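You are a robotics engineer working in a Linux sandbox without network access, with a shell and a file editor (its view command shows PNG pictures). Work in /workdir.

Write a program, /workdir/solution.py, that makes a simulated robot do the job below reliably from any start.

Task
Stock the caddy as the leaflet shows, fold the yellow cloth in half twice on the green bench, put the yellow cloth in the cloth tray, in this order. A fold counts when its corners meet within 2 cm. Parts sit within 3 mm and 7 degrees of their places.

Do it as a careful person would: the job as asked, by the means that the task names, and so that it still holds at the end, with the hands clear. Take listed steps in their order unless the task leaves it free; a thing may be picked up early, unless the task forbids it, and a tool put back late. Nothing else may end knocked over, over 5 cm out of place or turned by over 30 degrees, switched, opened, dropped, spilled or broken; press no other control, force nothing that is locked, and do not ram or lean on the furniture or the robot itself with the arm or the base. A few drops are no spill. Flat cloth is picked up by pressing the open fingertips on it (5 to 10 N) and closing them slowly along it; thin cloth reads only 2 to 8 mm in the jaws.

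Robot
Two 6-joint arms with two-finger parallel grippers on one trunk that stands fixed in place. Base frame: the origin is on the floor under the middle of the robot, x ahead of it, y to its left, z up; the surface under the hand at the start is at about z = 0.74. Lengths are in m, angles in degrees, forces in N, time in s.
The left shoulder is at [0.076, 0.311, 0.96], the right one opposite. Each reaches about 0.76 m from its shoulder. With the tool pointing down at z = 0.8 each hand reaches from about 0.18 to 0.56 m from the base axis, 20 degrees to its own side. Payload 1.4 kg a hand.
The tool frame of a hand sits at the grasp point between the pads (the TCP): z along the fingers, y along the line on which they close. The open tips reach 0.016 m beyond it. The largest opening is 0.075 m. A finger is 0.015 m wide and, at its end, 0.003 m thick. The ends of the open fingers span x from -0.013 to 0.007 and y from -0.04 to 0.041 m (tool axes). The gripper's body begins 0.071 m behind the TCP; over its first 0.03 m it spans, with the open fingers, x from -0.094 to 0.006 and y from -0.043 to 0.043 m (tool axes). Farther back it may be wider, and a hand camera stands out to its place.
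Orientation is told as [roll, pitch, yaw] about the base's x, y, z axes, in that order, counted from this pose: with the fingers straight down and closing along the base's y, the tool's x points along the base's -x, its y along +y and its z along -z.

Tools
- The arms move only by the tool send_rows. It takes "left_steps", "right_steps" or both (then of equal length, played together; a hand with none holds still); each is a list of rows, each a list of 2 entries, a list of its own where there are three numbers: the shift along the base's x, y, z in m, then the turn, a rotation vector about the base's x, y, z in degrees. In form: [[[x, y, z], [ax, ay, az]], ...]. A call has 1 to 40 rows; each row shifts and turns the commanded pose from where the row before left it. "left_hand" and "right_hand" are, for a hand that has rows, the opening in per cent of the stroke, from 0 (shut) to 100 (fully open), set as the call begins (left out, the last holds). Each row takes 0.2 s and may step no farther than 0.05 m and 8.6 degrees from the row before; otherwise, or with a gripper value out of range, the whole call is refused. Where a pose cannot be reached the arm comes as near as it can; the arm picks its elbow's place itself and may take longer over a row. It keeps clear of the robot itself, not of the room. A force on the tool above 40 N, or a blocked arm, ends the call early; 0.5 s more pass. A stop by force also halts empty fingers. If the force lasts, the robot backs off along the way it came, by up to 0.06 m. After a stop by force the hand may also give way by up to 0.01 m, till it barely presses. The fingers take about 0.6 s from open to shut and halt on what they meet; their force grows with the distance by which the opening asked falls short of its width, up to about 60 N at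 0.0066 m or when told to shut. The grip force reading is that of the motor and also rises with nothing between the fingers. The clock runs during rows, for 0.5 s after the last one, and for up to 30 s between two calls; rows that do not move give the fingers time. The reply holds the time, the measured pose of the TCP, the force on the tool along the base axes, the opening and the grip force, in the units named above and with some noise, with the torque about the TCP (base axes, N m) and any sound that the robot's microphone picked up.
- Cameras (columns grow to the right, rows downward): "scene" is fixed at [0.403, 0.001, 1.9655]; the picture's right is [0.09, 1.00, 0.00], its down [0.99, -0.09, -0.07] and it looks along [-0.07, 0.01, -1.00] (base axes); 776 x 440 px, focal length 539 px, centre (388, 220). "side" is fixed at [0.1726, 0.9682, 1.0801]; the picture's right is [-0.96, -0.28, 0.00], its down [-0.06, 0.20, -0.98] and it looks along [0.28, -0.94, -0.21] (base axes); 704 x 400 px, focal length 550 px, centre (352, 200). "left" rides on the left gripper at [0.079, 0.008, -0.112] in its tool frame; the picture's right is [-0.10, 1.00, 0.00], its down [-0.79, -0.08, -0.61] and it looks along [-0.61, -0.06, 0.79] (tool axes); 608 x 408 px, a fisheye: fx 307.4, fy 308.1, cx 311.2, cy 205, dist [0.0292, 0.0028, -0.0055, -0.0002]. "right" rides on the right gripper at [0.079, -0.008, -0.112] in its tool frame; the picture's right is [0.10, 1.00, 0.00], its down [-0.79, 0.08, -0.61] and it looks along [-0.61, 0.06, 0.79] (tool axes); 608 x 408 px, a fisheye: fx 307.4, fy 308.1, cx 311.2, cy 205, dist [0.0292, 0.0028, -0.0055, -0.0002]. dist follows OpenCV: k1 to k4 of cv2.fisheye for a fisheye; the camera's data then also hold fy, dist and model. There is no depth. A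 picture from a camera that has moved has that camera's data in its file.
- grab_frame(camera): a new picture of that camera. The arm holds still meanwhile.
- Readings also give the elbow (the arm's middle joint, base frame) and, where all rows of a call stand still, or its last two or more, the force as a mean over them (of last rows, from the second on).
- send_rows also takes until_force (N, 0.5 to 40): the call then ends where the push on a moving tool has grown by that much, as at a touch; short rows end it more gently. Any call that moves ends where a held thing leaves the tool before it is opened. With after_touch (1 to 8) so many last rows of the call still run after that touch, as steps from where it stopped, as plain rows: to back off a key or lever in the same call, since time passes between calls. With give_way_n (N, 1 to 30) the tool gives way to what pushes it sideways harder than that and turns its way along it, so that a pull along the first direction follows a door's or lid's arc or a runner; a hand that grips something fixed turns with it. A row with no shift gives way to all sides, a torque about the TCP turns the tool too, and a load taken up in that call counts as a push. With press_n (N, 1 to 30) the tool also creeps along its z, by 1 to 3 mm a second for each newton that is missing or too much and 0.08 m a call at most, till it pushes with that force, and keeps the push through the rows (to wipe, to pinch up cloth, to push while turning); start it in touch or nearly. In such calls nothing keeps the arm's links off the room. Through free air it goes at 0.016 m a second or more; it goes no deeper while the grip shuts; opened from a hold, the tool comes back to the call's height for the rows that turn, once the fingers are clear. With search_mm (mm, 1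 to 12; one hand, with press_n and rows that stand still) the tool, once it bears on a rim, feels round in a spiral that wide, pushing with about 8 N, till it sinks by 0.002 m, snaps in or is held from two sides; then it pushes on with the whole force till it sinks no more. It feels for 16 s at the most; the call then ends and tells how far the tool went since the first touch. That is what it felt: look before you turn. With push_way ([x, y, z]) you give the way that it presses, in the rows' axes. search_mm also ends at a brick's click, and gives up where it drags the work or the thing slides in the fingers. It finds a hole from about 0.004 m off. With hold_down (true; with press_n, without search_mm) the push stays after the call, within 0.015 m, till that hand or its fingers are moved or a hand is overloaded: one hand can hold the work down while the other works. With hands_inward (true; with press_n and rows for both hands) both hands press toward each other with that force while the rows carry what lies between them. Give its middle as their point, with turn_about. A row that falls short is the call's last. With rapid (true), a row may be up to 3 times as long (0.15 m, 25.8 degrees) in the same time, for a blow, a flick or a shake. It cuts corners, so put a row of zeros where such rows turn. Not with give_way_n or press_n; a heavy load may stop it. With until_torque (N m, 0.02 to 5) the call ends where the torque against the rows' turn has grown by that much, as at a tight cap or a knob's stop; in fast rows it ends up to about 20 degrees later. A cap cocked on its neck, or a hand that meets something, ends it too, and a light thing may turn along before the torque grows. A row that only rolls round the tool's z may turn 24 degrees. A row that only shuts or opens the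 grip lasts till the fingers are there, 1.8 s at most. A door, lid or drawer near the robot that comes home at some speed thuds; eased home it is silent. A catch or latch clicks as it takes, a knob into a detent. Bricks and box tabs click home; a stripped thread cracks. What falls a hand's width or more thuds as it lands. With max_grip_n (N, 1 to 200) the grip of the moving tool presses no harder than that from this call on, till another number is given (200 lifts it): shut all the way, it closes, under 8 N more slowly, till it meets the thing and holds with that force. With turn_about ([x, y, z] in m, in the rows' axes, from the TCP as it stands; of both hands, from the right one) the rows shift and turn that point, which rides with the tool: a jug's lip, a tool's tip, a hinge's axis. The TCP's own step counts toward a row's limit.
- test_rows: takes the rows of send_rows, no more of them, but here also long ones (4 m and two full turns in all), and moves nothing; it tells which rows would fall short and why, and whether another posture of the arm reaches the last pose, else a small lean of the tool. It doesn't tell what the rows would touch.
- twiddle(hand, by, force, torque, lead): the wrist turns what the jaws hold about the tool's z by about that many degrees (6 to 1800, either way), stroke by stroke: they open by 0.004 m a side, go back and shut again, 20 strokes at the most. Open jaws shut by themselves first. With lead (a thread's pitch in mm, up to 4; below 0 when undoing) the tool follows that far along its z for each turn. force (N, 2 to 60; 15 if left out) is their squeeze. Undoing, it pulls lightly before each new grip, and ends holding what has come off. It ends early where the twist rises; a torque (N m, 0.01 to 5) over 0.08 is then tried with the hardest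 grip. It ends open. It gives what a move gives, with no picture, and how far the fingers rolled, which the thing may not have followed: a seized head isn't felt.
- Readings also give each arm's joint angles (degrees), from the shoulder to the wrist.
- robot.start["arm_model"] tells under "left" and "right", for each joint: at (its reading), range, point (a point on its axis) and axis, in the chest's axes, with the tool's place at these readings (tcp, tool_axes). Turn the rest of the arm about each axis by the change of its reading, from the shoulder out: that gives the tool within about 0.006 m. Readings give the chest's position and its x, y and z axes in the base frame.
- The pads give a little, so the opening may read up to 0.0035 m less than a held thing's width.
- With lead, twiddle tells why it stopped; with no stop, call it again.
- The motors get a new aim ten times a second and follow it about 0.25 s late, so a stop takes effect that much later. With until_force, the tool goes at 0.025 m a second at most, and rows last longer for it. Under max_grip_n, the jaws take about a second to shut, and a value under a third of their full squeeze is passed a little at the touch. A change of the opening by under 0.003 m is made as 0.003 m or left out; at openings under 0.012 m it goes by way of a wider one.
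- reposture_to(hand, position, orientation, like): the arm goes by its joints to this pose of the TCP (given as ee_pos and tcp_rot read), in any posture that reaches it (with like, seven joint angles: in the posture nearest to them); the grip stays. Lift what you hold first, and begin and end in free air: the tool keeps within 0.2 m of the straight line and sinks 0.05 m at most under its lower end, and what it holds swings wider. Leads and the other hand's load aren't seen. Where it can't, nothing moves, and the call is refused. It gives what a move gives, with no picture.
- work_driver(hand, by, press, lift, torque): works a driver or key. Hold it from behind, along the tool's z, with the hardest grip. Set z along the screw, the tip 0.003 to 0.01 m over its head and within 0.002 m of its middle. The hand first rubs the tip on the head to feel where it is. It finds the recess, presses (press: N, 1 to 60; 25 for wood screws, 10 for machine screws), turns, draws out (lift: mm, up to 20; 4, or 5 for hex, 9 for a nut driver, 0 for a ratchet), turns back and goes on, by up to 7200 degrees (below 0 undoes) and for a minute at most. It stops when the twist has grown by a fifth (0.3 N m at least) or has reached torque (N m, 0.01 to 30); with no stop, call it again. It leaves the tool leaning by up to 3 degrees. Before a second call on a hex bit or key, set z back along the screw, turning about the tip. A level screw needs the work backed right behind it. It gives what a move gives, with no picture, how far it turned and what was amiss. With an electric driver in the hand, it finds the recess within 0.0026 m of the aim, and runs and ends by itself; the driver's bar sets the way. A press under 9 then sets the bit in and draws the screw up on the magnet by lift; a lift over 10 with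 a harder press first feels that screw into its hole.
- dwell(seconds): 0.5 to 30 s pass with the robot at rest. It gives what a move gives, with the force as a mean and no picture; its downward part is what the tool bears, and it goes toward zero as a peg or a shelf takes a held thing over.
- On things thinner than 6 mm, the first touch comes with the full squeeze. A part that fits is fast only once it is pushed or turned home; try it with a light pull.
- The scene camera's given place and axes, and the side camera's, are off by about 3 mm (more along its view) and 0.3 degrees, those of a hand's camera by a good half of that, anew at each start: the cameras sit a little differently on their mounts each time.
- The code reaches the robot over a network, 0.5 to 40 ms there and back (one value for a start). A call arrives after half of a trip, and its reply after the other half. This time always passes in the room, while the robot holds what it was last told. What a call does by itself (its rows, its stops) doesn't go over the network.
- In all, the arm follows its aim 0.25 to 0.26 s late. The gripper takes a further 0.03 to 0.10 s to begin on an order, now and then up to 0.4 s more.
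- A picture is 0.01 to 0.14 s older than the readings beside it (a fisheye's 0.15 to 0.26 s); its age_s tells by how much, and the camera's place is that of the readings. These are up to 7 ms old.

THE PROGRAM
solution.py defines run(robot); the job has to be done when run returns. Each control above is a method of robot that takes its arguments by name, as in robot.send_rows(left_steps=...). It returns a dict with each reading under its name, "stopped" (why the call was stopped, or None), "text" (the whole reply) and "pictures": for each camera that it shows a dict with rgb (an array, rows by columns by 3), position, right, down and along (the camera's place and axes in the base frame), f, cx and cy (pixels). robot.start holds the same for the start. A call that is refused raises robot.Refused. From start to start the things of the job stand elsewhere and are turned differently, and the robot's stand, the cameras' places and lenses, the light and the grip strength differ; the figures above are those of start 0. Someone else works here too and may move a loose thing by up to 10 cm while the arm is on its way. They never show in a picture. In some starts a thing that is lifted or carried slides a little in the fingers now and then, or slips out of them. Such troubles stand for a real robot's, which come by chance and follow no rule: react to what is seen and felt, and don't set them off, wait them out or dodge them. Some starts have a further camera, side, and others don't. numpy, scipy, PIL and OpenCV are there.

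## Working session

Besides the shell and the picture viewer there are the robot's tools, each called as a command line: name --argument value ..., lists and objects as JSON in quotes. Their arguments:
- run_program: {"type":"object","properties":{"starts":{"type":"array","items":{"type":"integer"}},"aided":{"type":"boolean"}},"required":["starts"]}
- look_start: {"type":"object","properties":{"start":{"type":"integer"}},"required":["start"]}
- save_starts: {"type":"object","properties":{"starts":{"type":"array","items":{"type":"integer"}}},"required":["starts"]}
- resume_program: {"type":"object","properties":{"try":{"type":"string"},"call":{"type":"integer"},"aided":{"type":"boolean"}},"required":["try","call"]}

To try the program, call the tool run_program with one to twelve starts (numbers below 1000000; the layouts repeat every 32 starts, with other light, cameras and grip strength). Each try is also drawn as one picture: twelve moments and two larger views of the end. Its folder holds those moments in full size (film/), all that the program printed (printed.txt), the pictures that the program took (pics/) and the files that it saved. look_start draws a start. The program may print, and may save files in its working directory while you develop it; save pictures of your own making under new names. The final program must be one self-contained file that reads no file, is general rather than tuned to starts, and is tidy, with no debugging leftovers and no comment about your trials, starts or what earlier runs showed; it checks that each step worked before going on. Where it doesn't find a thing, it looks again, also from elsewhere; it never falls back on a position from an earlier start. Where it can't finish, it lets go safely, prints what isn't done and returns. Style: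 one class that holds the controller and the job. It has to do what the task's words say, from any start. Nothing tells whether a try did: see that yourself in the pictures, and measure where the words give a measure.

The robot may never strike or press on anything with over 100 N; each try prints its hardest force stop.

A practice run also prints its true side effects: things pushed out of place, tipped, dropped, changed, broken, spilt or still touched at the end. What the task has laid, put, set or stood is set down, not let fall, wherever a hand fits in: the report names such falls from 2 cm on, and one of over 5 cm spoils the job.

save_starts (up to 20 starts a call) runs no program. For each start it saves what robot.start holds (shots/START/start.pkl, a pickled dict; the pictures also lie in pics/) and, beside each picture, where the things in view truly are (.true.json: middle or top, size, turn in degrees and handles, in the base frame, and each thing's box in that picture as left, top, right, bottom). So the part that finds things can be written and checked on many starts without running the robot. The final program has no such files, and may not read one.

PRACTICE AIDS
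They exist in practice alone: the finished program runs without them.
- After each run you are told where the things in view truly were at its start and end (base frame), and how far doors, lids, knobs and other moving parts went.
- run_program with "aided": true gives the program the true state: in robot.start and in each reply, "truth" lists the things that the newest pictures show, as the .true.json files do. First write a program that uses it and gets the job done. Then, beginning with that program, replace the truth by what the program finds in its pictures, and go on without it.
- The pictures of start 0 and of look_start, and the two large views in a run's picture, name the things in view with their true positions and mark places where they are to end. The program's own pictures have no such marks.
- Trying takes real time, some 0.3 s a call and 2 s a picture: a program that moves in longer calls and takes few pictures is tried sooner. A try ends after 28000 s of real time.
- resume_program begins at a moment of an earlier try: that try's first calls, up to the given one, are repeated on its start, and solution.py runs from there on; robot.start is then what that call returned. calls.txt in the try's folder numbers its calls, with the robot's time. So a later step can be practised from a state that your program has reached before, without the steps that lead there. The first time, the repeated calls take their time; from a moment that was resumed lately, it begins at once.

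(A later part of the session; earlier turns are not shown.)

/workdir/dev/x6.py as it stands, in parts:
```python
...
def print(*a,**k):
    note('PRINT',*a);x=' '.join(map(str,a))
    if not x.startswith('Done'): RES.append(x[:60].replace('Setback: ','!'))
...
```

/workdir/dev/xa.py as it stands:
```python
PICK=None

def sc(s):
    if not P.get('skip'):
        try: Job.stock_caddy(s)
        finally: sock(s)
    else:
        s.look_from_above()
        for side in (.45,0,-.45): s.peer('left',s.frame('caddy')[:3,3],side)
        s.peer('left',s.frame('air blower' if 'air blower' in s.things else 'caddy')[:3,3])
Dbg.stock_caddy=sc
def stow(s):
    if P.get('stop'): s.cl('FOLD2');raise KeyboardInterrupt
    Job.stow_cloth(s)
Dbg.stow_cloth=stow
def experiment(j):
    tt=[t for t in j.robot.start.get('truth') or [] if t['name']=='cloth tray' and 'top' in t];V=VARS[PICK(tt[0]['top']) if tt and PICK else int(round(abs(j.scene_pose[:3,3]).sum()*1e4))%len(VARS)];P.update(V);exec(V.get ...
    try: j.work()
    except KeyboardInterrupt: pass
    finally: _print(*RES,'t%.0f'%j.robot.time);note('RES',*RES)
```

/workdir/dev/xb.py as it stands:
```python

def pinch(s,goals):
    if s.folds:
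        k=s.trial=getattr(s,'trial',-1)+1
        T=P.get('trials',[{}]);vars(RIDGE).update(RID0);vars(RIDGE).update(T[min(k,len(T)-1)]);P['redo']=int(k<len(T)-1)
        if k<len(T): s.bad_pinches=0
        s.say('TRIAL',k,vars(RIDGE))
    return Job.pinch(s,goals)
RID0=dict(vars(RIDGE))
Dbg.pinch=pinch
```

```bash
cd /workdir/dev; cat > uv.py <<'E'
import numpy as np
C={3008:([.428,-.437],[[0.421, -0.334], [0.427, -0.336], [0.422, -0.344], [0.414, -0.337]],53),
3009:([.526,-.334],[[0.468, -0.254], [0.455, -0.257], [0.454, -0.26], [0.468, -0.258]],95),
3010:([.417,-.254],[[0.46, -0.162], [0.459, -0.163], [0.454, -0.164], [0.451, -0.16]],113),
3011:([.538,-.252],[[0.47, -0.173], [0.475, -0.174], [0.475, -0.181], [0.468, -0.183]],102),
3012:([.523,-.326],[[0.539, -0.223], [0.56, -0.237], [0.552, -0.233], [0.535, -0.224]],107),
3013:([.556,-.522],[[0.595, -0.425], [0.599, -0.43], [0.593, -0.433], [0.585, -0.426]],111),
3014:([.408,-.493],[[0.39, -0.394], [0.403, -0.395], [0.401, -0.398], [0.371, -0.395]],64),
3015:([.413,-.317],[[0.463, -0.225], [0.466, -0.23], [0.457, -0.233], [0.454, -0.225]],101),
3016:([.399,-.456],[[0.445, -0.365], [0.448, -0.367], [0.444, -0.37], [0.437, -0.364]],105),
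3017:([.367,-.277],[[0.44, -0.204], [0.443, -0.209], [0.433, -0.209], [0.43, -0.2]],82),
3018:([.569,-.421],[[0.589, -0.318], [0.602, -0.325], [0.594, -0.331], [0.574, -0.321]],97),
3019:([.447,-.361],[[0.496, -0.271], [0.492, -0.275], [0.493, -0.28], [0.491, -0.268]],97)}
A=[]
for k,(m,c,t) in C.items():
    c=np.array(c)*1000;m=np.array(m)*1000;d=c.mean(0)-m;a=np.arctan2(d[1],d[0])
    u=np.array([np.cos(a-np.pi/4),np.sin(a-np.pi/4)]);v=np.array([-u[1],u[0]]);e=(c-c.mean(0))[[3,0,1,2]]
    A.append(np.r_[e@u,e@v]);print(k,'u',(e@u).round().astype(int),'v',(e@v).round().astype(int),'askew',round((np.degrees(a)-t+45+45)%90-45))
print(np.median(A,0).round(1))
E
python uv.py; cat tab9.py | head -40; cat tw.py | head -30; cat v_.py
```

```text
3008 u [-4  3  5 -4] v [ 6  2 -3 -5] askew -4
3009 u [ 0  4  0 -3] v [-7 -6  6  7] askew -10
3010 u [-4  4  3 -3] v [ 4 -1 -2 -1] askew -1
3011 u [-5  5  4 -3] v [ 4  2 -3 -3] askew -15
3012 u [-7 -3  7  3] v [ 10   9 -14  -6] askew 14
3013 u [-6  3  5 -2] v [ 5  2 -4 -4] askew 2
3014 u [-11   1   7   4] v [17  2 -9 -9] askew -9
3015 u [-5  4  5 -4] v [ 5  2 -3 -4] askew 6
3016 u [-5  2  4 -1] v [ 4  1 -2 -3] askew 4
3017 u [-6  4  6 -4] v [ 6  1 -4 -3] askew 9
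3018 u [-12   2  10   0] v [11  5 -8 -8] askew 26
3019 u [ 0  4 -1 -2] v [ 6  1 -1 -6] askew 10
[-5.4  3.4  5.1 -2.2  5.5  2.1 -3.4 -3.9]
import re,sys,glob,ast,pickle
exec(open('/workdir/src/a_geometry.py').read())
for d in [d for r in sys.argv[1:] for d in sorted(glob.glob('/workdir/runs/%03d_*'%int(r)))]:
  A=open(d+'/log.txt').read().split('\n');LL=[r for k,kw,r in pickle.load(open(d+'/log.pkl','rb')) if k!='state']
  k=[i for i,l in enumerate(A) if 'PLAN ' in l];e=next((i for i,l in enumerate(A) if 'CLOTH FOLD2' in l),len(A));f=next((i for i,l in enumerate(A) if l.startswith('F1')),0);k=[i for i in k if i>f]
  for a,b in zip(k,k[1:]+[e+1]):
    L=A[a:b];g=lambda p:[l for l in L if p in l]
    C=lambda t,i=0:np.array(ast.literal_eval(re.search(r'\[\[.*?\]\]',g('CLOTH '+t)[i]).group(0)),float)
    N=lambda t:int(re.search(r'\[(\d+) ',g('CLOTH '+t)[0]).group(1))
    def z(t,h):
        n=N(t)
        while 'left_ee_pos' not in LL[n]: n-=1
        return apply(read_tool(LL[n],h),(0.006,0,0.016))[2]*1000
    if not g('CLOTH touch') or not g('PINCH left'): continue
    c0=C('touch');u=(c0[1]-c0[0]);u[2]=0;u/=norm(u);v=np.cross([0,0,1],u);R=np.c_[u,v];out=d.split('_start')[0][-2:]+':%4s'%d.split('start')[1]
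    tr=re.search(r"'heights': \(([\d.]+)",g('TRIAL')[0]) if g('TRIAL') else None
    out+=' h%2.0f'%(float(tr.group(1))*1000 if tr else 0)+' L %3.0f %3.0f v%3.0f%3.0f'%(norm(c0[3]-c0[2]),norm(c0[0]-c0[1]),(c0[0]-c0[3])@v,(c0[1]-c0[2])@v)
    for t in('seed','arch','soft','undone'):
        if not g('CLOTH '+t): continue
        m=(C(t)-c0)@R;out+=' %s %2.0f %2.0f (%3.0f%3.0f)'%(t[0],m[3,0],-m[2,0],m[0,0]-m[3,0],m[2,0]-m[1,0])
    out+=' tip %2.0f %2.0f'%tuple(z('soft',h)-z('touch',h) for h in HANDS)
    out+=' g '+re.search(r'soft ([\d.]+)',g('PINCH left')[0]).group(1)+' '+' '.join(re.findall(r'firm ([\d.]+)',g('PINCH left')[0]))
    if g('CLOTH lifted'): out+=' z %s'%(C('lifted')[[3,0,1,2],2]-740).astype(int)
    if g('CLOTH FOLD2') and g('CLOTH lifted'):
        c=C('FOLD2');m=(c-c[3])@R;out+=' F %2.0f,%2.0f %2.0f,%2.0f %2.0f,%2.0f'%(*m[0],*m[1],*m[2])+' =%d'%max(norm(a-b) for a in c for b in c)
    print(out)
import glob,re,ast,numpy as np
rows=[]
for f in sorted(glob.glob('/workdir/runs/*/log.txt')):
    T=open(f).read()
    m=re.findall(r'PLAN3 [\d.]+ (\(.*\))',T);a=re.findall(r'  S pinched (\[\[.*\]\]) (\d+)',T);b=re.findall(r'  S TRAY (\[\[.*\]\]) (\d+)',T)
    if len(m)==1 and a and len(b)==1:
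        A,B=np.array(ast.literal_eval(a[-1][0])),np.array(ast.literal_eval(b[0][0]))
        d=lambda c:((c[1]+c[2]-c[0]-c[3])/2)[:2]
        rows.append((eval(m[0]),f[14:27],d(A),d(B)-d(A),a[-1][1],b[0][1]))
for r in sorted(rows,key=lambda r:r[0][1]): print(*r)

TB=dict(heights=(.057,.036),astride=((-.005,-.005,.016),(-.011,-.005,.016)))
TC=dict(heights=(.060,.029),astride=((-.005,-.005,.016),(-.008,-.005,.016)))
VARS=[dict(name='BC',skip=1,trials=[TB,TC]),dict(name='CB',skip=1,trials=[TC,TB])]
```

```bash
cd /workdir/dev; cat > tw2.py <<'E'
import glob,re,ast,numpy as np
rows=[]
for f in sorted(glob.glob('/workdir/runs/*/log.txt')):
    if int(f[14:17])<40: continue
    T=open(f).read()
    m=re.findall(r'PLAN3 [\d.]+ (\(.*\))',T);g=lambda t:[np.array(ast.literal_eval(a),float)[:,:2] for a in re.findall(r'  S %s (\[\[.*\]\]) \d+'%t,T)]
    if len(m)==1 and g('FOLD2') and len(g('TRAY'))==1:
        S=[g('FOLD2')[0],g('pinched')[-1],g('TRAY')[0]]
        rows.append((eval(m[0]),f[14:17]+f[23:27],S))
d=lambda c:((c[1]+c[2]-c[0]-c[3])/2)
sp=lambda c:max(np.linalg.norm(a-b) for a in c for b in c)
for i,n,S in sorted(rows,key=lambda r:r[0][1]):
    print(n,i,'F %3.0f %3.0f | slide %3.0f %3.0f | tow %3.0f %3.0f | %2.0f %2.0f'%(*d(S[0]),*(d(S[1])-d(S[0])),*(d(S[2])-d(S[1])),sp(S[0]),sp(S[2])))
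E
python tw2.py; grep -n -A14 "def cl" dbg.py | head -40
```

```text
0571187 (0, -21, 251, -2, 24, 15) F   2   4 | slide  -0   0 | tow   6  -2 | 11 11
0571219 (-1, -21, 256, -2, 24, 15) F  -0   2 | slide   2  -2 | tow   1   1 |  7  6
0571155 (1, -20, 252, -2, 24, 15) F   1   6 | slide   3  -1 | tow   2  -4 | 11  8
051758/ (1, -19, 263, -2, 12, 15) F  -1   2 | slide   2  -0 | tow   4  -0 |  6  7
042208/ (8, -17, 255, -2, 36, 15) F  28   8 | slide   6   0 | tow   2   0 | 36 44
050691/ (7, -17, 261, -2, 12, 15) F -16  25 | slide   6  -1 | tow  14 -28 | 75 71
042211/ (6, -16, 264, -2, 12, 15) F -18   8 | slide   2  -2 | tow  12  -3 | 33 15
042198/ (0, -10, 282, -2, 12, 15) F  -1   5 | slide   1  -2 | tow   4  -1 |  9  8
0562022 (0, -10, 280, -2, 12, 15) F  -1   2 | slide   2  -2 | tow   4  -1 |  7  9
042192/ (3, -2, 308, -2, 24, 30) F -16 -10 | slide  -0  -2 | tow   7   0 | 39 36
0562016 (-1, -1, 301, -2, 24, 30) F   6   9 | slide   2  -1 | tow   2  -4 | 22 18
051757/ (1, 0, 302, -2, 36, 15) F   0   3 | slide   2  -1 | tow   5   2 |  9 14
042201/ (1, 1, 286, -2, 0, 15) F  -4   2 | slide   0   0 | tow   4   0 |  8  9
051744/ (2, 1, 290, -2, 12, 30) F   3   7 | slide   1  -2 | tow   6  -4 | 30 28
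051763/ (2, 1, 295, -2, 24, 30) F  -1   2 | slide   2   0 | tow   7  -3 | 25 24
0562024 (1, 1, 295, -2, 12, 30) F -14   2 | slide   1  -0 | tow   5  -0 | 19 14
0571213 (2, 1, 287, -2, 24, 30) F  -6  -2 | slide   2   0 | tow   5  -1 | 17 16
050679/ (1, 2, 280, -2, 0, 30) F  32   0 | slide   3  -2 | tow   8  22 | 69 80
050706/ (1, 2, 279, -2, 0, 30) F   1   4 | slide   2   0 | tow   2  -2 | 15 16
050711/ (3, 2, 280, -2, 0, 30) F  -2   5 | slide   2  -1 | tow   4  -2 |  8  9
051749/ (1, 2, 282, -2, 12, 15) F -30  -0 | slide   6  -2 | tow   8   0 | 38 27
051756/ (4, 2, 285, -2, 24, 30) F -15  20 | slide   1  -0 | tow  23 -19 | 58 28
051761/ (3, 2, 278, -2, 0, 30) F   0   6 | slide   0  -0 | tow   4  -4 | 27 25
0562021 (1, 2, 301, -2, 36, 30) F  -1   4 | slide   1  -2 | tow   1   0 |  9  8
0562025 (2, 2, 280, -2, 0, 15) F   7   9 | slide   0   0 | tow   4   0 | 14 17
0571154 (2, 2, 279, -2, 12, 30) F  -4  18 | slide   0  -3 | tow  11 -12 | 36 17
0571159 (2, 2, 286, -2, 12, 30) F  10  11 | slide   2  -0 | tow   3   0 | 19 22
0571181 (4, 2, 286, -2, 24, 30) F   2   5 | slide   0  -2 | tow  -1  -0 | 12 10
0571191 (2, 2, 282, -2, 12, 30) F  -3   1 | slide   2   0 | tow   8  -3 |  9 10
0571218 (5, 2, 283, -2, 12, 30) F  -4   6 | slide   1  -1 | tow   7   2 | 17 21
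0571245 (2, 2, 291, -2, 24, 30) F -30  -4 | slide   2  -0 | tow  10  -0 | 32 22
051741/ (4, 3, 300, -2, 36, 30) F  -2   0 | slide   2  -2 | tow   1   2 |  8  8
051760/ (3, 3, 286, -2, 12, 30) F -39  24 | slide   4  -4 | tow  28 -34 | 99 38
051762/ (4, 3, 287, -2, 12, 30) F  -5   2 | slide   0  -1 | tow   5  -2 |  9  8
050674/ (2, 11, 260, -2, 24, 30) F  -0   3 | slide  -0  -0 | tow  10  -2 | 13 16
0562020 (4, 11, 265, -2, 24, 30) F   4   4 | slide   0  -1 | tow   8   0 | 16 20
042196/ (3, 12, 276, -2, 24, 30) F   9  10 | slide   1  -1 | tow   8   0 | 26 33
042203/ (3, 12, 269, -2, 12, 30) F   8   7 | slide   1  -2 | tow   6   2 | 14 18
042204/ (3, 12, 262, -2, 24, 30) F  -1   4 | slide   1  -1 | tow  12   1 |  8 16
042207/ (5, 12, 274, -2, 36, 30) F -32   8 | slide   1  -2 | tow  14 -24 | 73 57
042210/ (3, 12, 264, -2, 24, 30) F  12  13 | slide   1   0 | tow  15   1 | 27 39
050701/ (5, 12, 267, -2, 24, 30) F  -8   0 | slide   2  -2 | tow   4   2 | 16 13
050733/ (5, 13, 267, -2, 24, 30) F  -6   0 | slide   2  -1 | tow   8   2 | 14 10
0562027 (2, 13, 258, -2, 24, 30) F -16  34 | slide   2  -0 | tow  27 -28 | 129 110
0571194 (0, 20, 257, -2, 24, 30) F   8  10 | slide   0   0 | tow  14   2 | 25 36
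042193/ (4, 22, 255, -2, 24, 30) F  -8  20 | slide   0  -0 | tow  10  -0 | 30 35
050673/ (2, 22, 256, -2, 24, 30) F  -2   1 | slide   2  -0 | tow   5   0 |  6 10
050682/ (1, 22, 258, -2, 24, 30) F   2   4 | slide   1   0 | tow   1   1 | 14 15
0562028 (3, 22, 251, -2, 24, 30) F  -8   0 | slide   0  -1 | tow  12   0 | 14 11
0562029 (3, 22, 259, -2, 12, 15) F   3   7 | slide   2  -0 | tow   7  -1 | 22 24
0562030 (2, 22, 258, -2, 24, 30) F   8  13 | slide   1  -1 | tow  11   1 | 18 27
042206/ (4, 23, 269, -2, 12, 30) F  -4   2 | slide   1  -2 | tow   6   0 |  8  7
050675/ (5, 23, 251, -2, 24, 30) F -10  14 | slide   2   0 | tow  10 -24 | 87 88
050707/ (4, 23, 253, -2, 24, 30) F  -1   3 | slide   2   0 | tow   7  -2 | 12 14
050714/ (3, 23, 255, -2, 24, 30) F -28 -17 | slide   2   0 | tow  12   4 | 42 27
0562017 (2, 23, 260, -2, 24, 30) F   8  44 | slide   0  -2 | tow  14  -8 | 69 57
0562026 (1, 23, 261, -2, 24, 30) F  -4   2 | slide   1  -0 | tow  16   5 |  6 17
0571162 (1, 23, 261, -2, 24, 30) F -20  31 | slide   2   0 | tow  24 -24 | 74 20
051759/ (3, 24, 264, -2, 24, 30) F  -4   2 | slide   2   0 | tow   6  -0 | 11 13
```

```bash
cd /workdir/dev; python tab9.py 55 56 57 | grep " z " | cut -c1-175
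```

```text
55:1058 h57 L 294 293 v  2  1 s  8 10 (  0  0) a 23 22 (  0  0) s 18 40 (  0  0) tip 11 32 g 6.1 4.5 2.9 z [22 19 19 26] F  6, 1  9, 0  6, 2 =9
55:1059 h57 L 296 297 v  1  2 s 10 17 (  0 -0) a 20 28 (  1 -0) s 19 41 (  1  2) tip 12 32 g 5.0 4.1 2.8 z [25 19 17 28] F  9,-2 13,-6  6,-2 =15
55:1085 h45 L 297 296 v  0  2 s 11 17 ( -7 -2) a 19 26 ( -7 -2) s 37 42 (-17 -2) tip 15 42 g 4.6 3.8 3.2 z [39 24 34 41] F 25, 6 20,18 16,20 =26
55:1090 h57 L 296 296 v  3  1 s  7 14 ( -1  0) a 16 22 ( -1 -1) s 19 37 ( -1  1) tip 14 31 g 4.8 3.6 5.6 z [20 14 14 24] F 11,-1 13,-1  7, 3 =14
55:1091 h57 L 297 297 v  1  0 s  0 19 ( -3 -4) a  7 30 ( -4 -6) s 23 32 (-11 -8) tip 13 31 g 3.4 3.4 3.4 z [17  3  4 26] F 17,-1 19,-6  1, 3 =20
55:1095 h45 L 296 294 v  1 -0 s  8 16 (  0 -2) a 20 27 (  0 -2) s 30 41 ( -1 -1) tip 12 43 g 5.9 4.4 2.7 z [32 27 27 32] F 11,-2 14,-0 13, 3 =14
55:1117 h45 L 295 294 v  1  2 s  6  9 (  1 -1) a 14 21 ( -0 -2) s 28 38 ( -7 -1) tip 14 44 g 5.3 4.0 2.9 z [31 18 23 37] F 14,-5 16,-9  3,-1 =18
55:1122 h57 L 297 295 v  0 -1 s  8 17 ( -1  0) a 15 28 ( -1  0) s 23 36 ( -4  1) tip 13 35 g 4.3 3.6 2.6 z [25 20 18 28] F  9,-4 14,-9  6,-2 =17
55:1123 h57 L 297 296 v  2  1 s 11 19 ( -1 -1) a 19 27 (  0  0) s 19 38 (  0  1) tip 12 34 g 5.5 4.1 2.7 z [23 19 17 30] F  8,-1 12,-8  5,-2 =15
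55:1127 h45 L 296 294 v  3  2 s  9 16 (  0 -1) a 15 29 (  0 -1) s 36 56 ( -2  2) tip 10 42 g 4.7 4.0 3.1 z [41 37 37 44] F 11, 2 12, 2  9, 4 =12
55:1149 h45 L 292 292 v  2  2 s  9 11 (  0 -1) a 11 18 (  0  0) s 28 38 ( -5  0) tip 12 42 g 5.5 4.6 2.9 z [35 28 29 36] F 13,-1 14,-4 10,-3 =15
56:2016 h 0 L 298 298 v  3  1 s  7 12 (  1  0) a 17 18 (  0 -1) s 28 43 (-11  2) tip 12 33 g 4.5 3.8 2.9 z [31 17 16 24] F 16,-3 19,-10 15,-5 =22
56:2017 h 0 L 295 294 v  2 -3 s 12 17 (  0 -2) a 19 29 ( -0 -2) s 33 38 ( -5 -9) tip 16 34 g 4.8 4.8 8.3 z [38 34  3 23] F 32,-7 68,-15 51,-10 =69
56:2020 h 0 L 299 299 v  2  2 s 12 14 (  0 -0) a 24 27 (  0 -0) s 21 44 (  0 -2) tip 13 33 g 4.6 3.7 3.1 z [30 22 22 35] F 11,-3 15,-7  6,-2 =16
56:2021 h 0 L 297 298 v -0  3 s  5 10 (  1  1) a 15 21 (  1 -0) s 19 37 (  1  1) tip 13 31 g 4.7 4.0 3.1 z [16 11 16 23] F  7,-1  9,-0  6,-0 =9
56:2022 h 0 L 297 297 v  0  2 s  4 12 (  1  0) a 11 20 (  0  0) s 18 37 (  2  0) tip 11 32 g 4.9 4.0 2.7 z [23 20 19 27] F  6, 1  7, 1  4, 1 =8
56:2024 h 0 L 299 300 v  2  2 s -2 13 (  0  1) a  6 24 (  0  1) s 11 28 ( -1 -1) tip 12 31 g 4.9 3.8 3.2 z [10  5  5 17] F  5,-3 11, 9  3,16 =19
56:2025 h 0 L 299 299 v  2  3 s  6 16 (  0 -1) a 17 29 (  0 -1) s 36 40 (  0  1) tip 16 33 g 5.3 4.2 2.9 z [33 33 28 32] F  5,-1 12,-6 11,-5 =14
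56:2026 h 0 L 297 297 v  0  3 s  9 20 ( -0 -0) a 22 39 (  1 -0) s 27 48 (  1 -0) tip 11 31 g 7.2 4.4 2.6 z [31 30 34 38] F  3, 0  3, 2  3, 4 =7
56:2027 h 0 L 295 294 v -2 30 s  2 11 (  0 -1) a  7 26 (  1 -3) s  9 33 (  1 -1) tip 13 33 g 12.9 8.4 2.7 z [34  1  1 18] F 15,-128 65,-92 26,-27 =129
56:2028 h 0 L 298 299 v -1  2 s 10 14 (  2  1) a 15 21 (  2  0) s 18 39 (  2  0) tip 13 32 g 4.4 3.7 4.1 z [26 21 29 37] F 11,-4  7, 4  3, 7 =14
56:2029 h 0 L 299 299 v  1  2 s 12 16 ( -1  0) a 27 29 ( -1  0) s 47 37 (-19 -2) tip 11 32 g 4.7 3.9 2.9 z [39 20 20 30] F 19,-8 20,-9 13,-6 =22
56:2030 h 0 L 297 297 v  2  4 s  6 14 (  1 -1) a 21 30 (  0 -0) s 34 37 (  0  1) tip 14 34 g 4.8 3.8 2.9 z [32 32 22 29] F  3, 1 16,-8 13,-5 =18
57:1154 h57 L 294 294 v  0  1 s  7 12 (  0  0) a 17 24 (  0  0) s 16 48 ( -2  0) tip 10 33 g 5.4 4.3 2.7 z [35 27 22 30] F 27,14 34,12 29,13 =35
57:1155 h57 L 297 296 v  2  2 s  7 16 ( -0 -2) a 15 21 ( -0 -1) s 17 45 ( -1  0) tip 11 32 g 5.2 4.1 2.9 z [27 25 24 31] F  7, 0 11,-1  9,-0 =11
57:1159 h57 L 293 292 v -3  2 s -2 19 ( -0  1) a 13 31 ( -0  0) s 21 45 ( -0  1) tip 10 33 g 6.1 4.4 2.9 z [42 39 31 37] F  7,-2 15,-10 16,-10 =20
57:1162 h60 L 295 295 v -3  1 s  4 17 ( -0  1) a 16 24 (  0  0) s 19 44 ( -4  2) tip  7 27 g 6.1 4.4 3.2 z [37 18 17 24] F 57,45 60,45 57,45 =74
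57:1181 h57 L 297 296 v  2  2 s  3  3 (  0 -1) a 14 10 (  0 -1) s 10 26 ( -5 -1) tip 13 32 g 5.0 3.6 2.9 z [12  6  6 14] F  9,-3 10,-5  7,-4 =11
57:1187 h57 L 295 295 v  0  0 s 10 12 (  0 -1) a 18 21 (  0  0) s 20 40 ( -1  0) tip  9 33 g 5.9 4.4 2.9 z [28 23 22 30] F  8,-2 10,-5  6,-1 =11
57:1191 h60 L 293 293 v  2  1 s 11 12 (  0  0) a 22 21 (  0 -0) s 13 43 (  0  0) tip 13 28 g 5.0 3.7 2.7 z [18 16 16 25] F  5, 0  7, 1  1, 5 =8
57:1194 h57 L 287 287 v -2  3 s  2 19 (  0 -0) a 20 30 (  0 -0) s 13 45 (  1 -2) tip  9 34 g 8.2 8.2 3.2 z [36 21 23 27] F 21,-8 22,-13 20,-10 =25
57:1213 h60 L 296 295 v 10 -5 s  7 16 ( -1 -1) a 23 26 ( -1 -0) s 29 42 ( -8 -2) tip 13 25 g 4.8 4.8 2.5 z [24 20 19 36] F  7,-3  9, 1 -6, 9 =17
57:1218 h57 L 295 295 v  2  0 s  7 13 ( -0 -1) a 13 20 ( -0  0) s 17 40 ( -1 -4) tip 14 32 g 4.3 3.5 2.0 z [23 18 23 33] F 11,-2 17,-3  8, 9 =17
57:1219 h57 L 296 297 v  1 -0 s 10 11 (  1  0) a 18 21 (  0  0) s 13 44 (  1  1) tip 11 31 g 4.8 3.6 2.8 z [20 18 18 26] F  6, 1  7,-0  4, 2 =8
57:1245 h60 L 295 294 v -1  2 s  1 20 ( -0 -2) a  9 31 ( -0 -2) s 14 41 (  2 -0) tip 12 26 g 6.0 4.4 3.2 z [19 18 26 32] F  2, 2  1,30 -3,33 =33
```

```bash
cd /workdir/dev; cat dbg.py | head -70; cat x6.py xa.py xb.py | head -90; grep -n "CLOTH\|PINCH\|TRIAL\|PLAN" ../runs/057_start1159/log.txt | cut -c1-150 | tail -34; sed -n '/^def cloth_patch/,/^$/p;/^def corners_of/,/^$/p;/^def mask_out/,/^$/p' ../src/b_vision.py; sed -n '/def take_picture/,/def look/p' ../src/c_core.py
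```

```text
import pickle,time,traceback
np.set_printoptions(precision=1,suppress=True,linewidth=220)
TN={'caddy':'caddy','tray':'cloth tray','tissue pack':'blue tissue pack','dropper bottle':'dropper bottle','air blower':'red air blower','finger cot jar':'finger cot jar','swab tube':'swab tube','inspection torch':'purple inspection torch'}
LOG=[]
_print=print
def note(*a): LOG.append(' '.join(map(str,a)))
def print(*a,**k): note('PRINT',*a);_print(*[str(x)[:150] for x in a])
class Tap:
    def __init__(s,robot): s.r=robot;s.start=robot.start;s.Refused=robot.Refused;s.log=[('start',{},robot.start)];s.truth={};s.time=0;s.n=0
    def __getattr__(s,k):
        def f(**kw):
            r=getattr(s.r,k)(**kw);s.log.append((k,kw,r));s.time=r.get('time',s.time);s.n+=1
            for t in r.get('truth') or []:
                if t['name']!='cloth tray' or 'top' in t: s.truth[t['name']]=t
            if k!='test_rows':
                ex=[l for l in r['text'].split('\n') if k!='grab_frame' and (not l.startswith(('left_','right_','chest','time','left joints','right joints')))]
                if ex or r['stopped']: note('    TEXT',k,r['stopped'],ex)
            return r
        return f
class Dbg(Job):
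    def say(s,*a): note('[%d %.0f]'%(s.robot.n,s.robot.time),*a)
    def accept(s,name,f):
        Job.accept(s,name,f)
        if f is not None: s.notes.append('%s%s %.2f/%.2f/%.1f'%(name[:3],'' if name in s.view.seen else '!',f.edges,f.quality,f.surprise))
    notes=[]
    def look(s,camera):
        s.notes=[];t=time.time();r=Job.look(s,camera);s.say('look',camera,'%.1fs'%(time.time()-t),'; '.join(s.notes))
        s.robot.log.append(('state',dict(camera=camera,eye=s.eye(camera),frames={n:s.frame(n) for n in [*HANDS,*s.things]},seen=r,leaflet=s.leaflet,gap={h:s.arms[h].gap for h in HANDS},parents={n:t.parent for n,t in s.things.items()}),None));return r
    def find(s,name,*a,**k):
        s.notes=[];r=Job.find(s,name,*a,**k);s.say('find',name,a,k,r,s.frame(name)[:3,3]*1000 if r else '',s.notes);return r
    def follow(s,paths,**kw):
        Job.follow(s,paths,**kw)
        if VERBOSE: s.say('  move',*['%s %s err %s'%(h,s.frame(h)[:3,3]*1000,(s.frame(h)[:3,3]-forward(h,p[-1])[:3,3])*1000) for h,p in paths.items()])
    def terr(s,n):
        t=s.robot.truth.get(TN[n])
        if t is None: return None
        return (apply(s.frame(n),KINDS[n].height/2*UP)-t.get('centre',t.get('top')))*1000
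VERBOSE=False
def run(robot):
    tap=Tap(robot);j=Dbg(tap)
    try: experiment(j)
    except Exception as e: note(traceback.format_exc());_print('EXC',repr(e)[:200])
    finally: pickle.dump(tap.log,open('log.pkl','wb'));open('log.txt','w').write('\n'.join(LOG)+'\n')
P=dict(redo=0)
SHOW=False
def cl(j,tag,*cams):
    if cams:
        for c in (cams if tag in('pinched','undone','arch','seed','grown') else cams[:1] if SHOW else ()): j.robot.grab_frame(camera=c)
    t=j.robot.truth.get('yellow cloth')
    if t is None: return
    c=np.array(t['own_corners'])*1000
    ex=[]
    if tag in('touch','pinched','raised'):
        for h in HANDS if j.folds<2 else cams:
            tip=apply(j.frame(h),TIP)*1000;y=j.frame(h)[:3,1]
            ex+=[h[0],tip.round().astype(int).tolist(),'roll %.1f'%(y[2]/DEG),'d',((c-tip)@y).round().astype(int).tolist()]
    j.say('CLOTH',tag,c.round().astype(int).tolist(),*ex,'top',t.get('top_z'))
    r=lambda v:v.round().astype(int).tolist()
    ctr=np.array(t['centre'])*1000
    if tag=='survey' and j.folds==1:
        R=rot_z(bearing(ctr-c.mean(0)));note('F1',r((c[0]-c[3])@R),r((c[1]-c[2])@R))
    if tag in('FOLD2','TRAY','LAUNCH'): RES.append('%s %d'%(tag,max(norm(a-b) for a in c for b in c)))
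    if j.folds==2 or tag=='FOLD2':
        R=rot_z(bearing(ctr-c.mean(0))+np.pi/4)
        note('  S',tag,[r((x-c.mean(0))@R) for x in c],round(max(norm(a-b) for a in c for b in c)),'top',t.get('top_z'))
    return c
Dbg.cl=cl
def wrapm(name):
    f=getattr(Job,name)
    def g(s,*a,**k):
        t=time.time()
        try: r=f(s,*a,**k)
        except RuntimeError as e: s.say('<<',name,a[:1],'FAILED',e);raise
        if name=='route': s.say('== route',a[0],'tilt %.0f'%(np.arccos(-r.grasp[2,2])/DEG),None if r.seat is None else r.seat[:3,3]*1000,'%.1fs'%(time.time()-t))
        else: s.say('<<',name,a[:1],r,'gap %.1f'%(1000*s.arms['left'].gap))
        return r
    setattr(Dbg,name,g)
for n in ('route','pick','insert','set_down','regain','search_for','let_go','trace'): wrapm(n)
_ch=Dbg.check_hold
def ch(s,n):
    r=_ch(s,n);e=apply(inv(s.socket(n)),s.frame(n)[:3,3])*1000
    if norm(e)<60: s.say('     at',n,e,'tip %.1f'%(np.arccos(min(1,s.frame(n)[2,2]))/DEG),'F',s.arms['left'].force)
    return r
Dbg.check_hold=ch

VAR={};RES=[]
def redo(s):
    r=P['redo'] and s.folds==1
    if r: P['redo']-=1
    return r
Dbg.redo=redo
_ins=Dbg.insert
def ins(s,name):
    if P.get('drop')==name[:3]:
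        P['drop']=None;F=s.frame('left');s.move({'left':shifted(F,.01*UP)@pose(rotation=rot_y(-24*DEG))});s.grip({'left':STROKE},rows=4);s.move({'left':shifted(s.frame('left'),.04*UP)});raise RuntimeError('TEST drop')
    s.bias=np.array(P.pop('off')[1:]+(0,))*MM if P.get('off',[0])[0]==name[:3] else 0*UP
    try: return _ins(s,name)
    finally: s.bias=0*UP
Dbg.insert=ins;Dbg.bias=0*UP
Dbg.socket=lambda s,n:Job.socket(s,n)@pose(s.bias)
def sock(j):
    T=j.robot.truth;out=[]
    if 'caddy' not in T or 'caddy' not in j.things: return
    c=T['caddy'];y=bearing(j.frame('caddy')[:,0]);R=rot_z(y+wrap(c['yaw']*DEG-y,np.pi/2))
    for n,k in ITEMS.items():
        t=T.get(TN[n],{});d=(np.array(t.get('centre',t.get('top',[0]*3)))-c['centre'])@R*1000
        e=norm(d[:2]-k.socket);z=t.get('foot_top_z',[0])[0]*1000-750.5
        if e>3.5 or abs(z)>2.5 or t.get('tilt',0)>6: out.append('%s %.0f z%.0f t%s'%(n[:3],e,z,t.get('tilt')))
    RES.append('SOCK '+(' '.join(out) or 'ok'))
def sc(s):
    try:
        if P.get('skip'):
            s.look_from_above()
            for side in (.3,-.3): s.peer('left',s.frame('caddy')[:3,3],side)
        else: Job.stock_caddy(s)
    finally:
        if not P.get('skip'): sock(s)
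        if P.get('only'): note(traceback.format_exc());raise KeyboardInterrupt
Dbg.stock_caddy=sc
def print(*a,**k):
    note('PRINT',*a);x=' '.join(map(str,a))
    if not x.startswith('Done'): RES.append(x[:60].replace('Setback: ','!'))
def experiment_(j):
    k=min(VAR,key=lambda k:norm(j.scene_pose[:3,3]-k),default=None)
    V=VAR[k] if k is not None and norm(j.scene_pose[:3,3]-k)<1e-3 else {};P.update(V);note('VAR',V);ITEMS['air blower'].squeeze=P.get('sq',ITEMS['air blower'].squeeze)
    try: j.work()
    except KeyboardInterrupt: pass
    finally: _print(*RES,'t%.0f'%j.robot.time);note('RES',*RES)
PICK=None

def sc(s):
    if not P.get('skip'):
        try: Job.stock_caddy(s)
100:[110 221] CLOTH survey [[285, 83, 741], [583, 76, 741], [583, 73, 743], [285, 86, 743]] top 0.746
103:[110 221] PLAN 3.9 [392.3 -10.8] [35, 35]
104:[110 221] TRIAL 1 {'heights': (0.057, 0.036), 'opening': 0.054, 'astride': ((-0.005, -0.005, 0.016), (-0.011, -0.005, 0.016)), 'deeper': 0.012}
117:[123 240] CLOTH touch [[291, 87, 741], [584, 75, 741], [584, 73, 743], [291, 88, 743]] l [436, 68, 742] roll -0.2 d [-145, 148, 148, -145] r [429,
118:[124 245] CLOTH tent [[300, 85, 741], [570, 79, 741], [570, 76, 743], [299, 85, 743]] top 0.759
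119:[125 246] CLOTH eased [[296, 82, 741], [570, 78, 741], [570, 75, 743], [295, 83, 743]] top 0.764
120:[127 250] CLOTH seed [[297, 81, 741], [569, 72, 741], [569, 69, 743], [296, 81, 743]] top 0.771
121:[130 253] CLOTH arch [[303, 68, 741], [557, 61, 741], [556, 59, 743], [303, 68, 743]] top 0.787
122:[131 257] CLOTH soft [[305, 70, 741], [545, 74, 741], [545, 72, 743], [309, 73, 742]] top 0.787
123:[132 258] PINCH left soft 11.8 firm 4.0 [0.9 0.7 0. ] right soft 3.2 firm 3.2 [-0.7 -0.7  0.6]
124:[134 258] CLOTH pinched [[305, 70, 741], [538, 80, 741], [539, 77, 743], [316, 76, 742]] l [421, 62, 752] roll 0.0 d [-117, 116, 117, -106] r [428
125:[140 267] CLOTH undone [[299, 86, 741], [561, 68, 741], [561, 65, 743], [316, 92, 742]] top 0.775
132:[149 283] CLOTH survey [[299, 86, 741], [561, 68, 741], [561, 65, 743], [316, 92, 742]] top 0.775
138:[157 316] CLOTH survey [[267, 81, 741], [563, 73, 741], [563, 70, 743], [267, 85, 742]] top 0.747
141:[157 316] PLAN 3.8 [391.5 -13.4] [35, 35]
142:[157 316] TRIAL 2 {'heights': (0.057, 0.036), 'opening': 0.054, 'astride': ((-0.005, -0.005, 0.016), (-0.011, -0.005, 0.016)), 'deeper': 0.012}
155:[169 335] CLOTH touch [[274, 85, 741], [566, 72, 741], [566, 70, 743], [274, 88, 742]] l [416, 66, 743] roll -0.1 d [-143, 150, 150, -143] r [408,
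156:[170 340] CLOTH tent [[280, 81, 741], [548, 83, 741], [549, 81, 743], [280, 83, 743]] top 0.759
157:[171 341] CLOTH eased [[276, 78, 741], [548, 84, 741], [548, 81, 743], [275, 80, 743]] top 0.766
158:[173 345] CLOTH seed [[272, 79, 741], [546, 73, 741], [547, 71, 743], [272, 81, 743]] top 0.768
159:[176 348] CLOTH arch [[286, 70, 741], [534, 61, 741], [534, 59, 743], [286, 72, 743]] top 0.786
160:[177 353] CLOTH soft [[295, 77, 741], [520, 74, 741], [521, 72, 743], [295, 78, 743]] top 0.786
161:[178 354] PINCH left soft 6.1 firm 4.4 [ 0.7 -0.7  0.1] right soft 2.9 firm 2.9 [-0.3  0.   0.9]
162:[180 354] CLOTH pinched [[296, 78, 741], [519, 74, 741], [520, 72, 743], [296, 79, 743]] l [401, 59, 753] roll 0.2 d [-106, 117, 118, -106] r [406
163:[183 361] CLOTH lifted [[612, 60, 779], [616, 47, 771], [620, 46, 777], [606, 61, 782]] top 0.915
164:[185 367] CLOTH laid [[510, 70, 743], [519, 62, 745], [519, 62, 746], [503, 72, 741]] top 0.776
171:[192 379] CLOTH FOLD2 [[515, 70, 743], [523, 61, 744], [524, 61, 746], [508, 72, 741]] top 0.757
177:[199 402] CLOTH LAUNCH [[620, 14, 743], [630, 7, 744], [630, 7, 746], [612, 16, 741]] top 0.757
180:[199 402] PLAN3 2.1 (2, 2, 286, -2, 12, 30)
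187:[207 413] CLOTH touch [[620, 14, 743], [630, 7, 744], [630, 7, 746], [612, 16, 741]] r [518, -150, 745] roll 8.4 d [191, 191, 191, 188] top 0.757
189:[213 419] PINCH 3.4
190:[214 419] CLOTH pinched [[621, 14, 743], [631, 6, 745], [629, 4, 747], [613, 16, 741]] r [531, -129, 745] roll 9.2 d [166, 166, 163, 163] top 0.76
193:[217 428] CLOTH open [[464, -235, 747], [475, -246, 749], [474, -247, 750], [457, -233, 745]] top 0.765
197:[221 433] CLOTH TRAY [[464, -235, 747], [475, -246, 749], [474, -247, 750], [457, -233, 745]] top 0.76
def mask_out(view, hulls):
    """Marks the picture's rim and what lies behind convex pieces, given by their corners, as not clear."""
    for corners in hulls:
        points = corners[:, None] + np.linspace(0, 1, 7)[:, None, None, None] * (corners - corners[:, None])
        points = apply(inv(view.pose), points.reshape(-1, 3))
        points = points[unit(points)[:, 2] > 0.3]
        if len(points):
            cv2.fillConvexPoly(view.clear, cv2.convexHull(pixels(view, points).astype(np.int32)), 0)
    if view.fisheye is not None:
        view.clear &= cv2.circle(np.zeros_like(view.clear), tuple(int(c) for c in view.centre), 340, 1, -1)
    view.clear = cv2.erode(view.clear, np.ones((9, 9), np.uint8), borderValue=0)

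def cloth_patch(view):
    """The yellow cloth on the bench: its area, the points of its outline with their normals, and which are in clear view."""
    cell = CELL / 2
    yellow, places = table_map(view, likeness(view.tones, "yellow", view.shade), TABLE + MM, cell)
    clear = table_map(view, view.clear, TABLE + MM, cell)[0] > 0.99
    patch = cv2.morphologyEx(((yellow > 0.5) & clear).astype(np.uint8), cv2.MORPH_CLOSE, np.ones((3, 3), np.uint8))
    contours = cv2.findContours(patch, cv2.RETR_EXTERNAL, cv2.CHAIN_APPROX_NONE)[0]
    areas = np.array([cv2.contourArea(contour) * cell ** 2 for contour in contours])
    if areas.max(initial=0) < 0.001:
        return None
    kept = np.flatnonzero(areas > (0.5 if view.fisheye is None else 0.05) * areas.max())
    columns, rows = np.concatenate([contours[k][:, 0] for k in kept]).T
    free = cv2.erode(clear.astype(np.uint8), np.ones((5, 5), np.uint8))[rows, columns] > 0
    slopes = np.gradient(cv2.GaussianBlur(patch.astype(np.float32), (0, 0), 2))
    normals = -unit(np.c_[slopes[0][rows, columns], slopes[1][rows, columns], np.zeros(len(rows))])
    return Bag(area=areas[kept].sum(), rim=places[rows, columns] + cell / 2 * normals, normals=normals, free=free)

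def corners_of(patch):
    """The corners of the box round a patch of cloth, anticlockwise from the near right one."""
    box = np.c_[cv2.boxPoints(cv2.minAreaRect(patch.rim[:, :2].astype(np.float32))), [TABLE] * 4]
    return box[np.argsort([wrap(bearing(corner - box.mean(0))) for corner in box])]
    def take_picture(self, camera):
        """Takes a picture. One from a hand is older than its readings, so it is taken anew while the arm still sways."""
        for _ in range(4):
            picture = self.robot.grab_frame(camera=camera)["pictures"][camera]
            if camera not in HANDS:
                break
            before, tool = forward(camera, self.arms[camera].q), camera_pose(picture) @ inv(self.arms[camera].mount)
            self.note_joints(camera, inverse(camera, tool))
            if norm((tool - before)[:3, 3]) < 1.5 * MM:
                break
            self.robot.dwell(seconds=0.5)
        view = self.view = view_of(picture, self.tone[camera])
        self.tone[camera], view.pose, view.camera, view.seen, view.missed = view.tone, self.eye(camera), camera, {}, set()
        hulls = [self.leaflet] if camera == "scene" and self.leaflet is not None else []
        for hand, arm in self.arms.items():
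            if hand == camera:
                view.shade = 0.8
                own = hand_hulls(arm.gap)
                hulls += [apply(self.frame(hand), hull) for hull in own[:1] + own[len(HAND_BOXES):]]
            else:
                hulls += arm_hulls(hand, self.joints(hand), arm.gap)
        mask_out(view, hulls)

    def look(self, camera):
```

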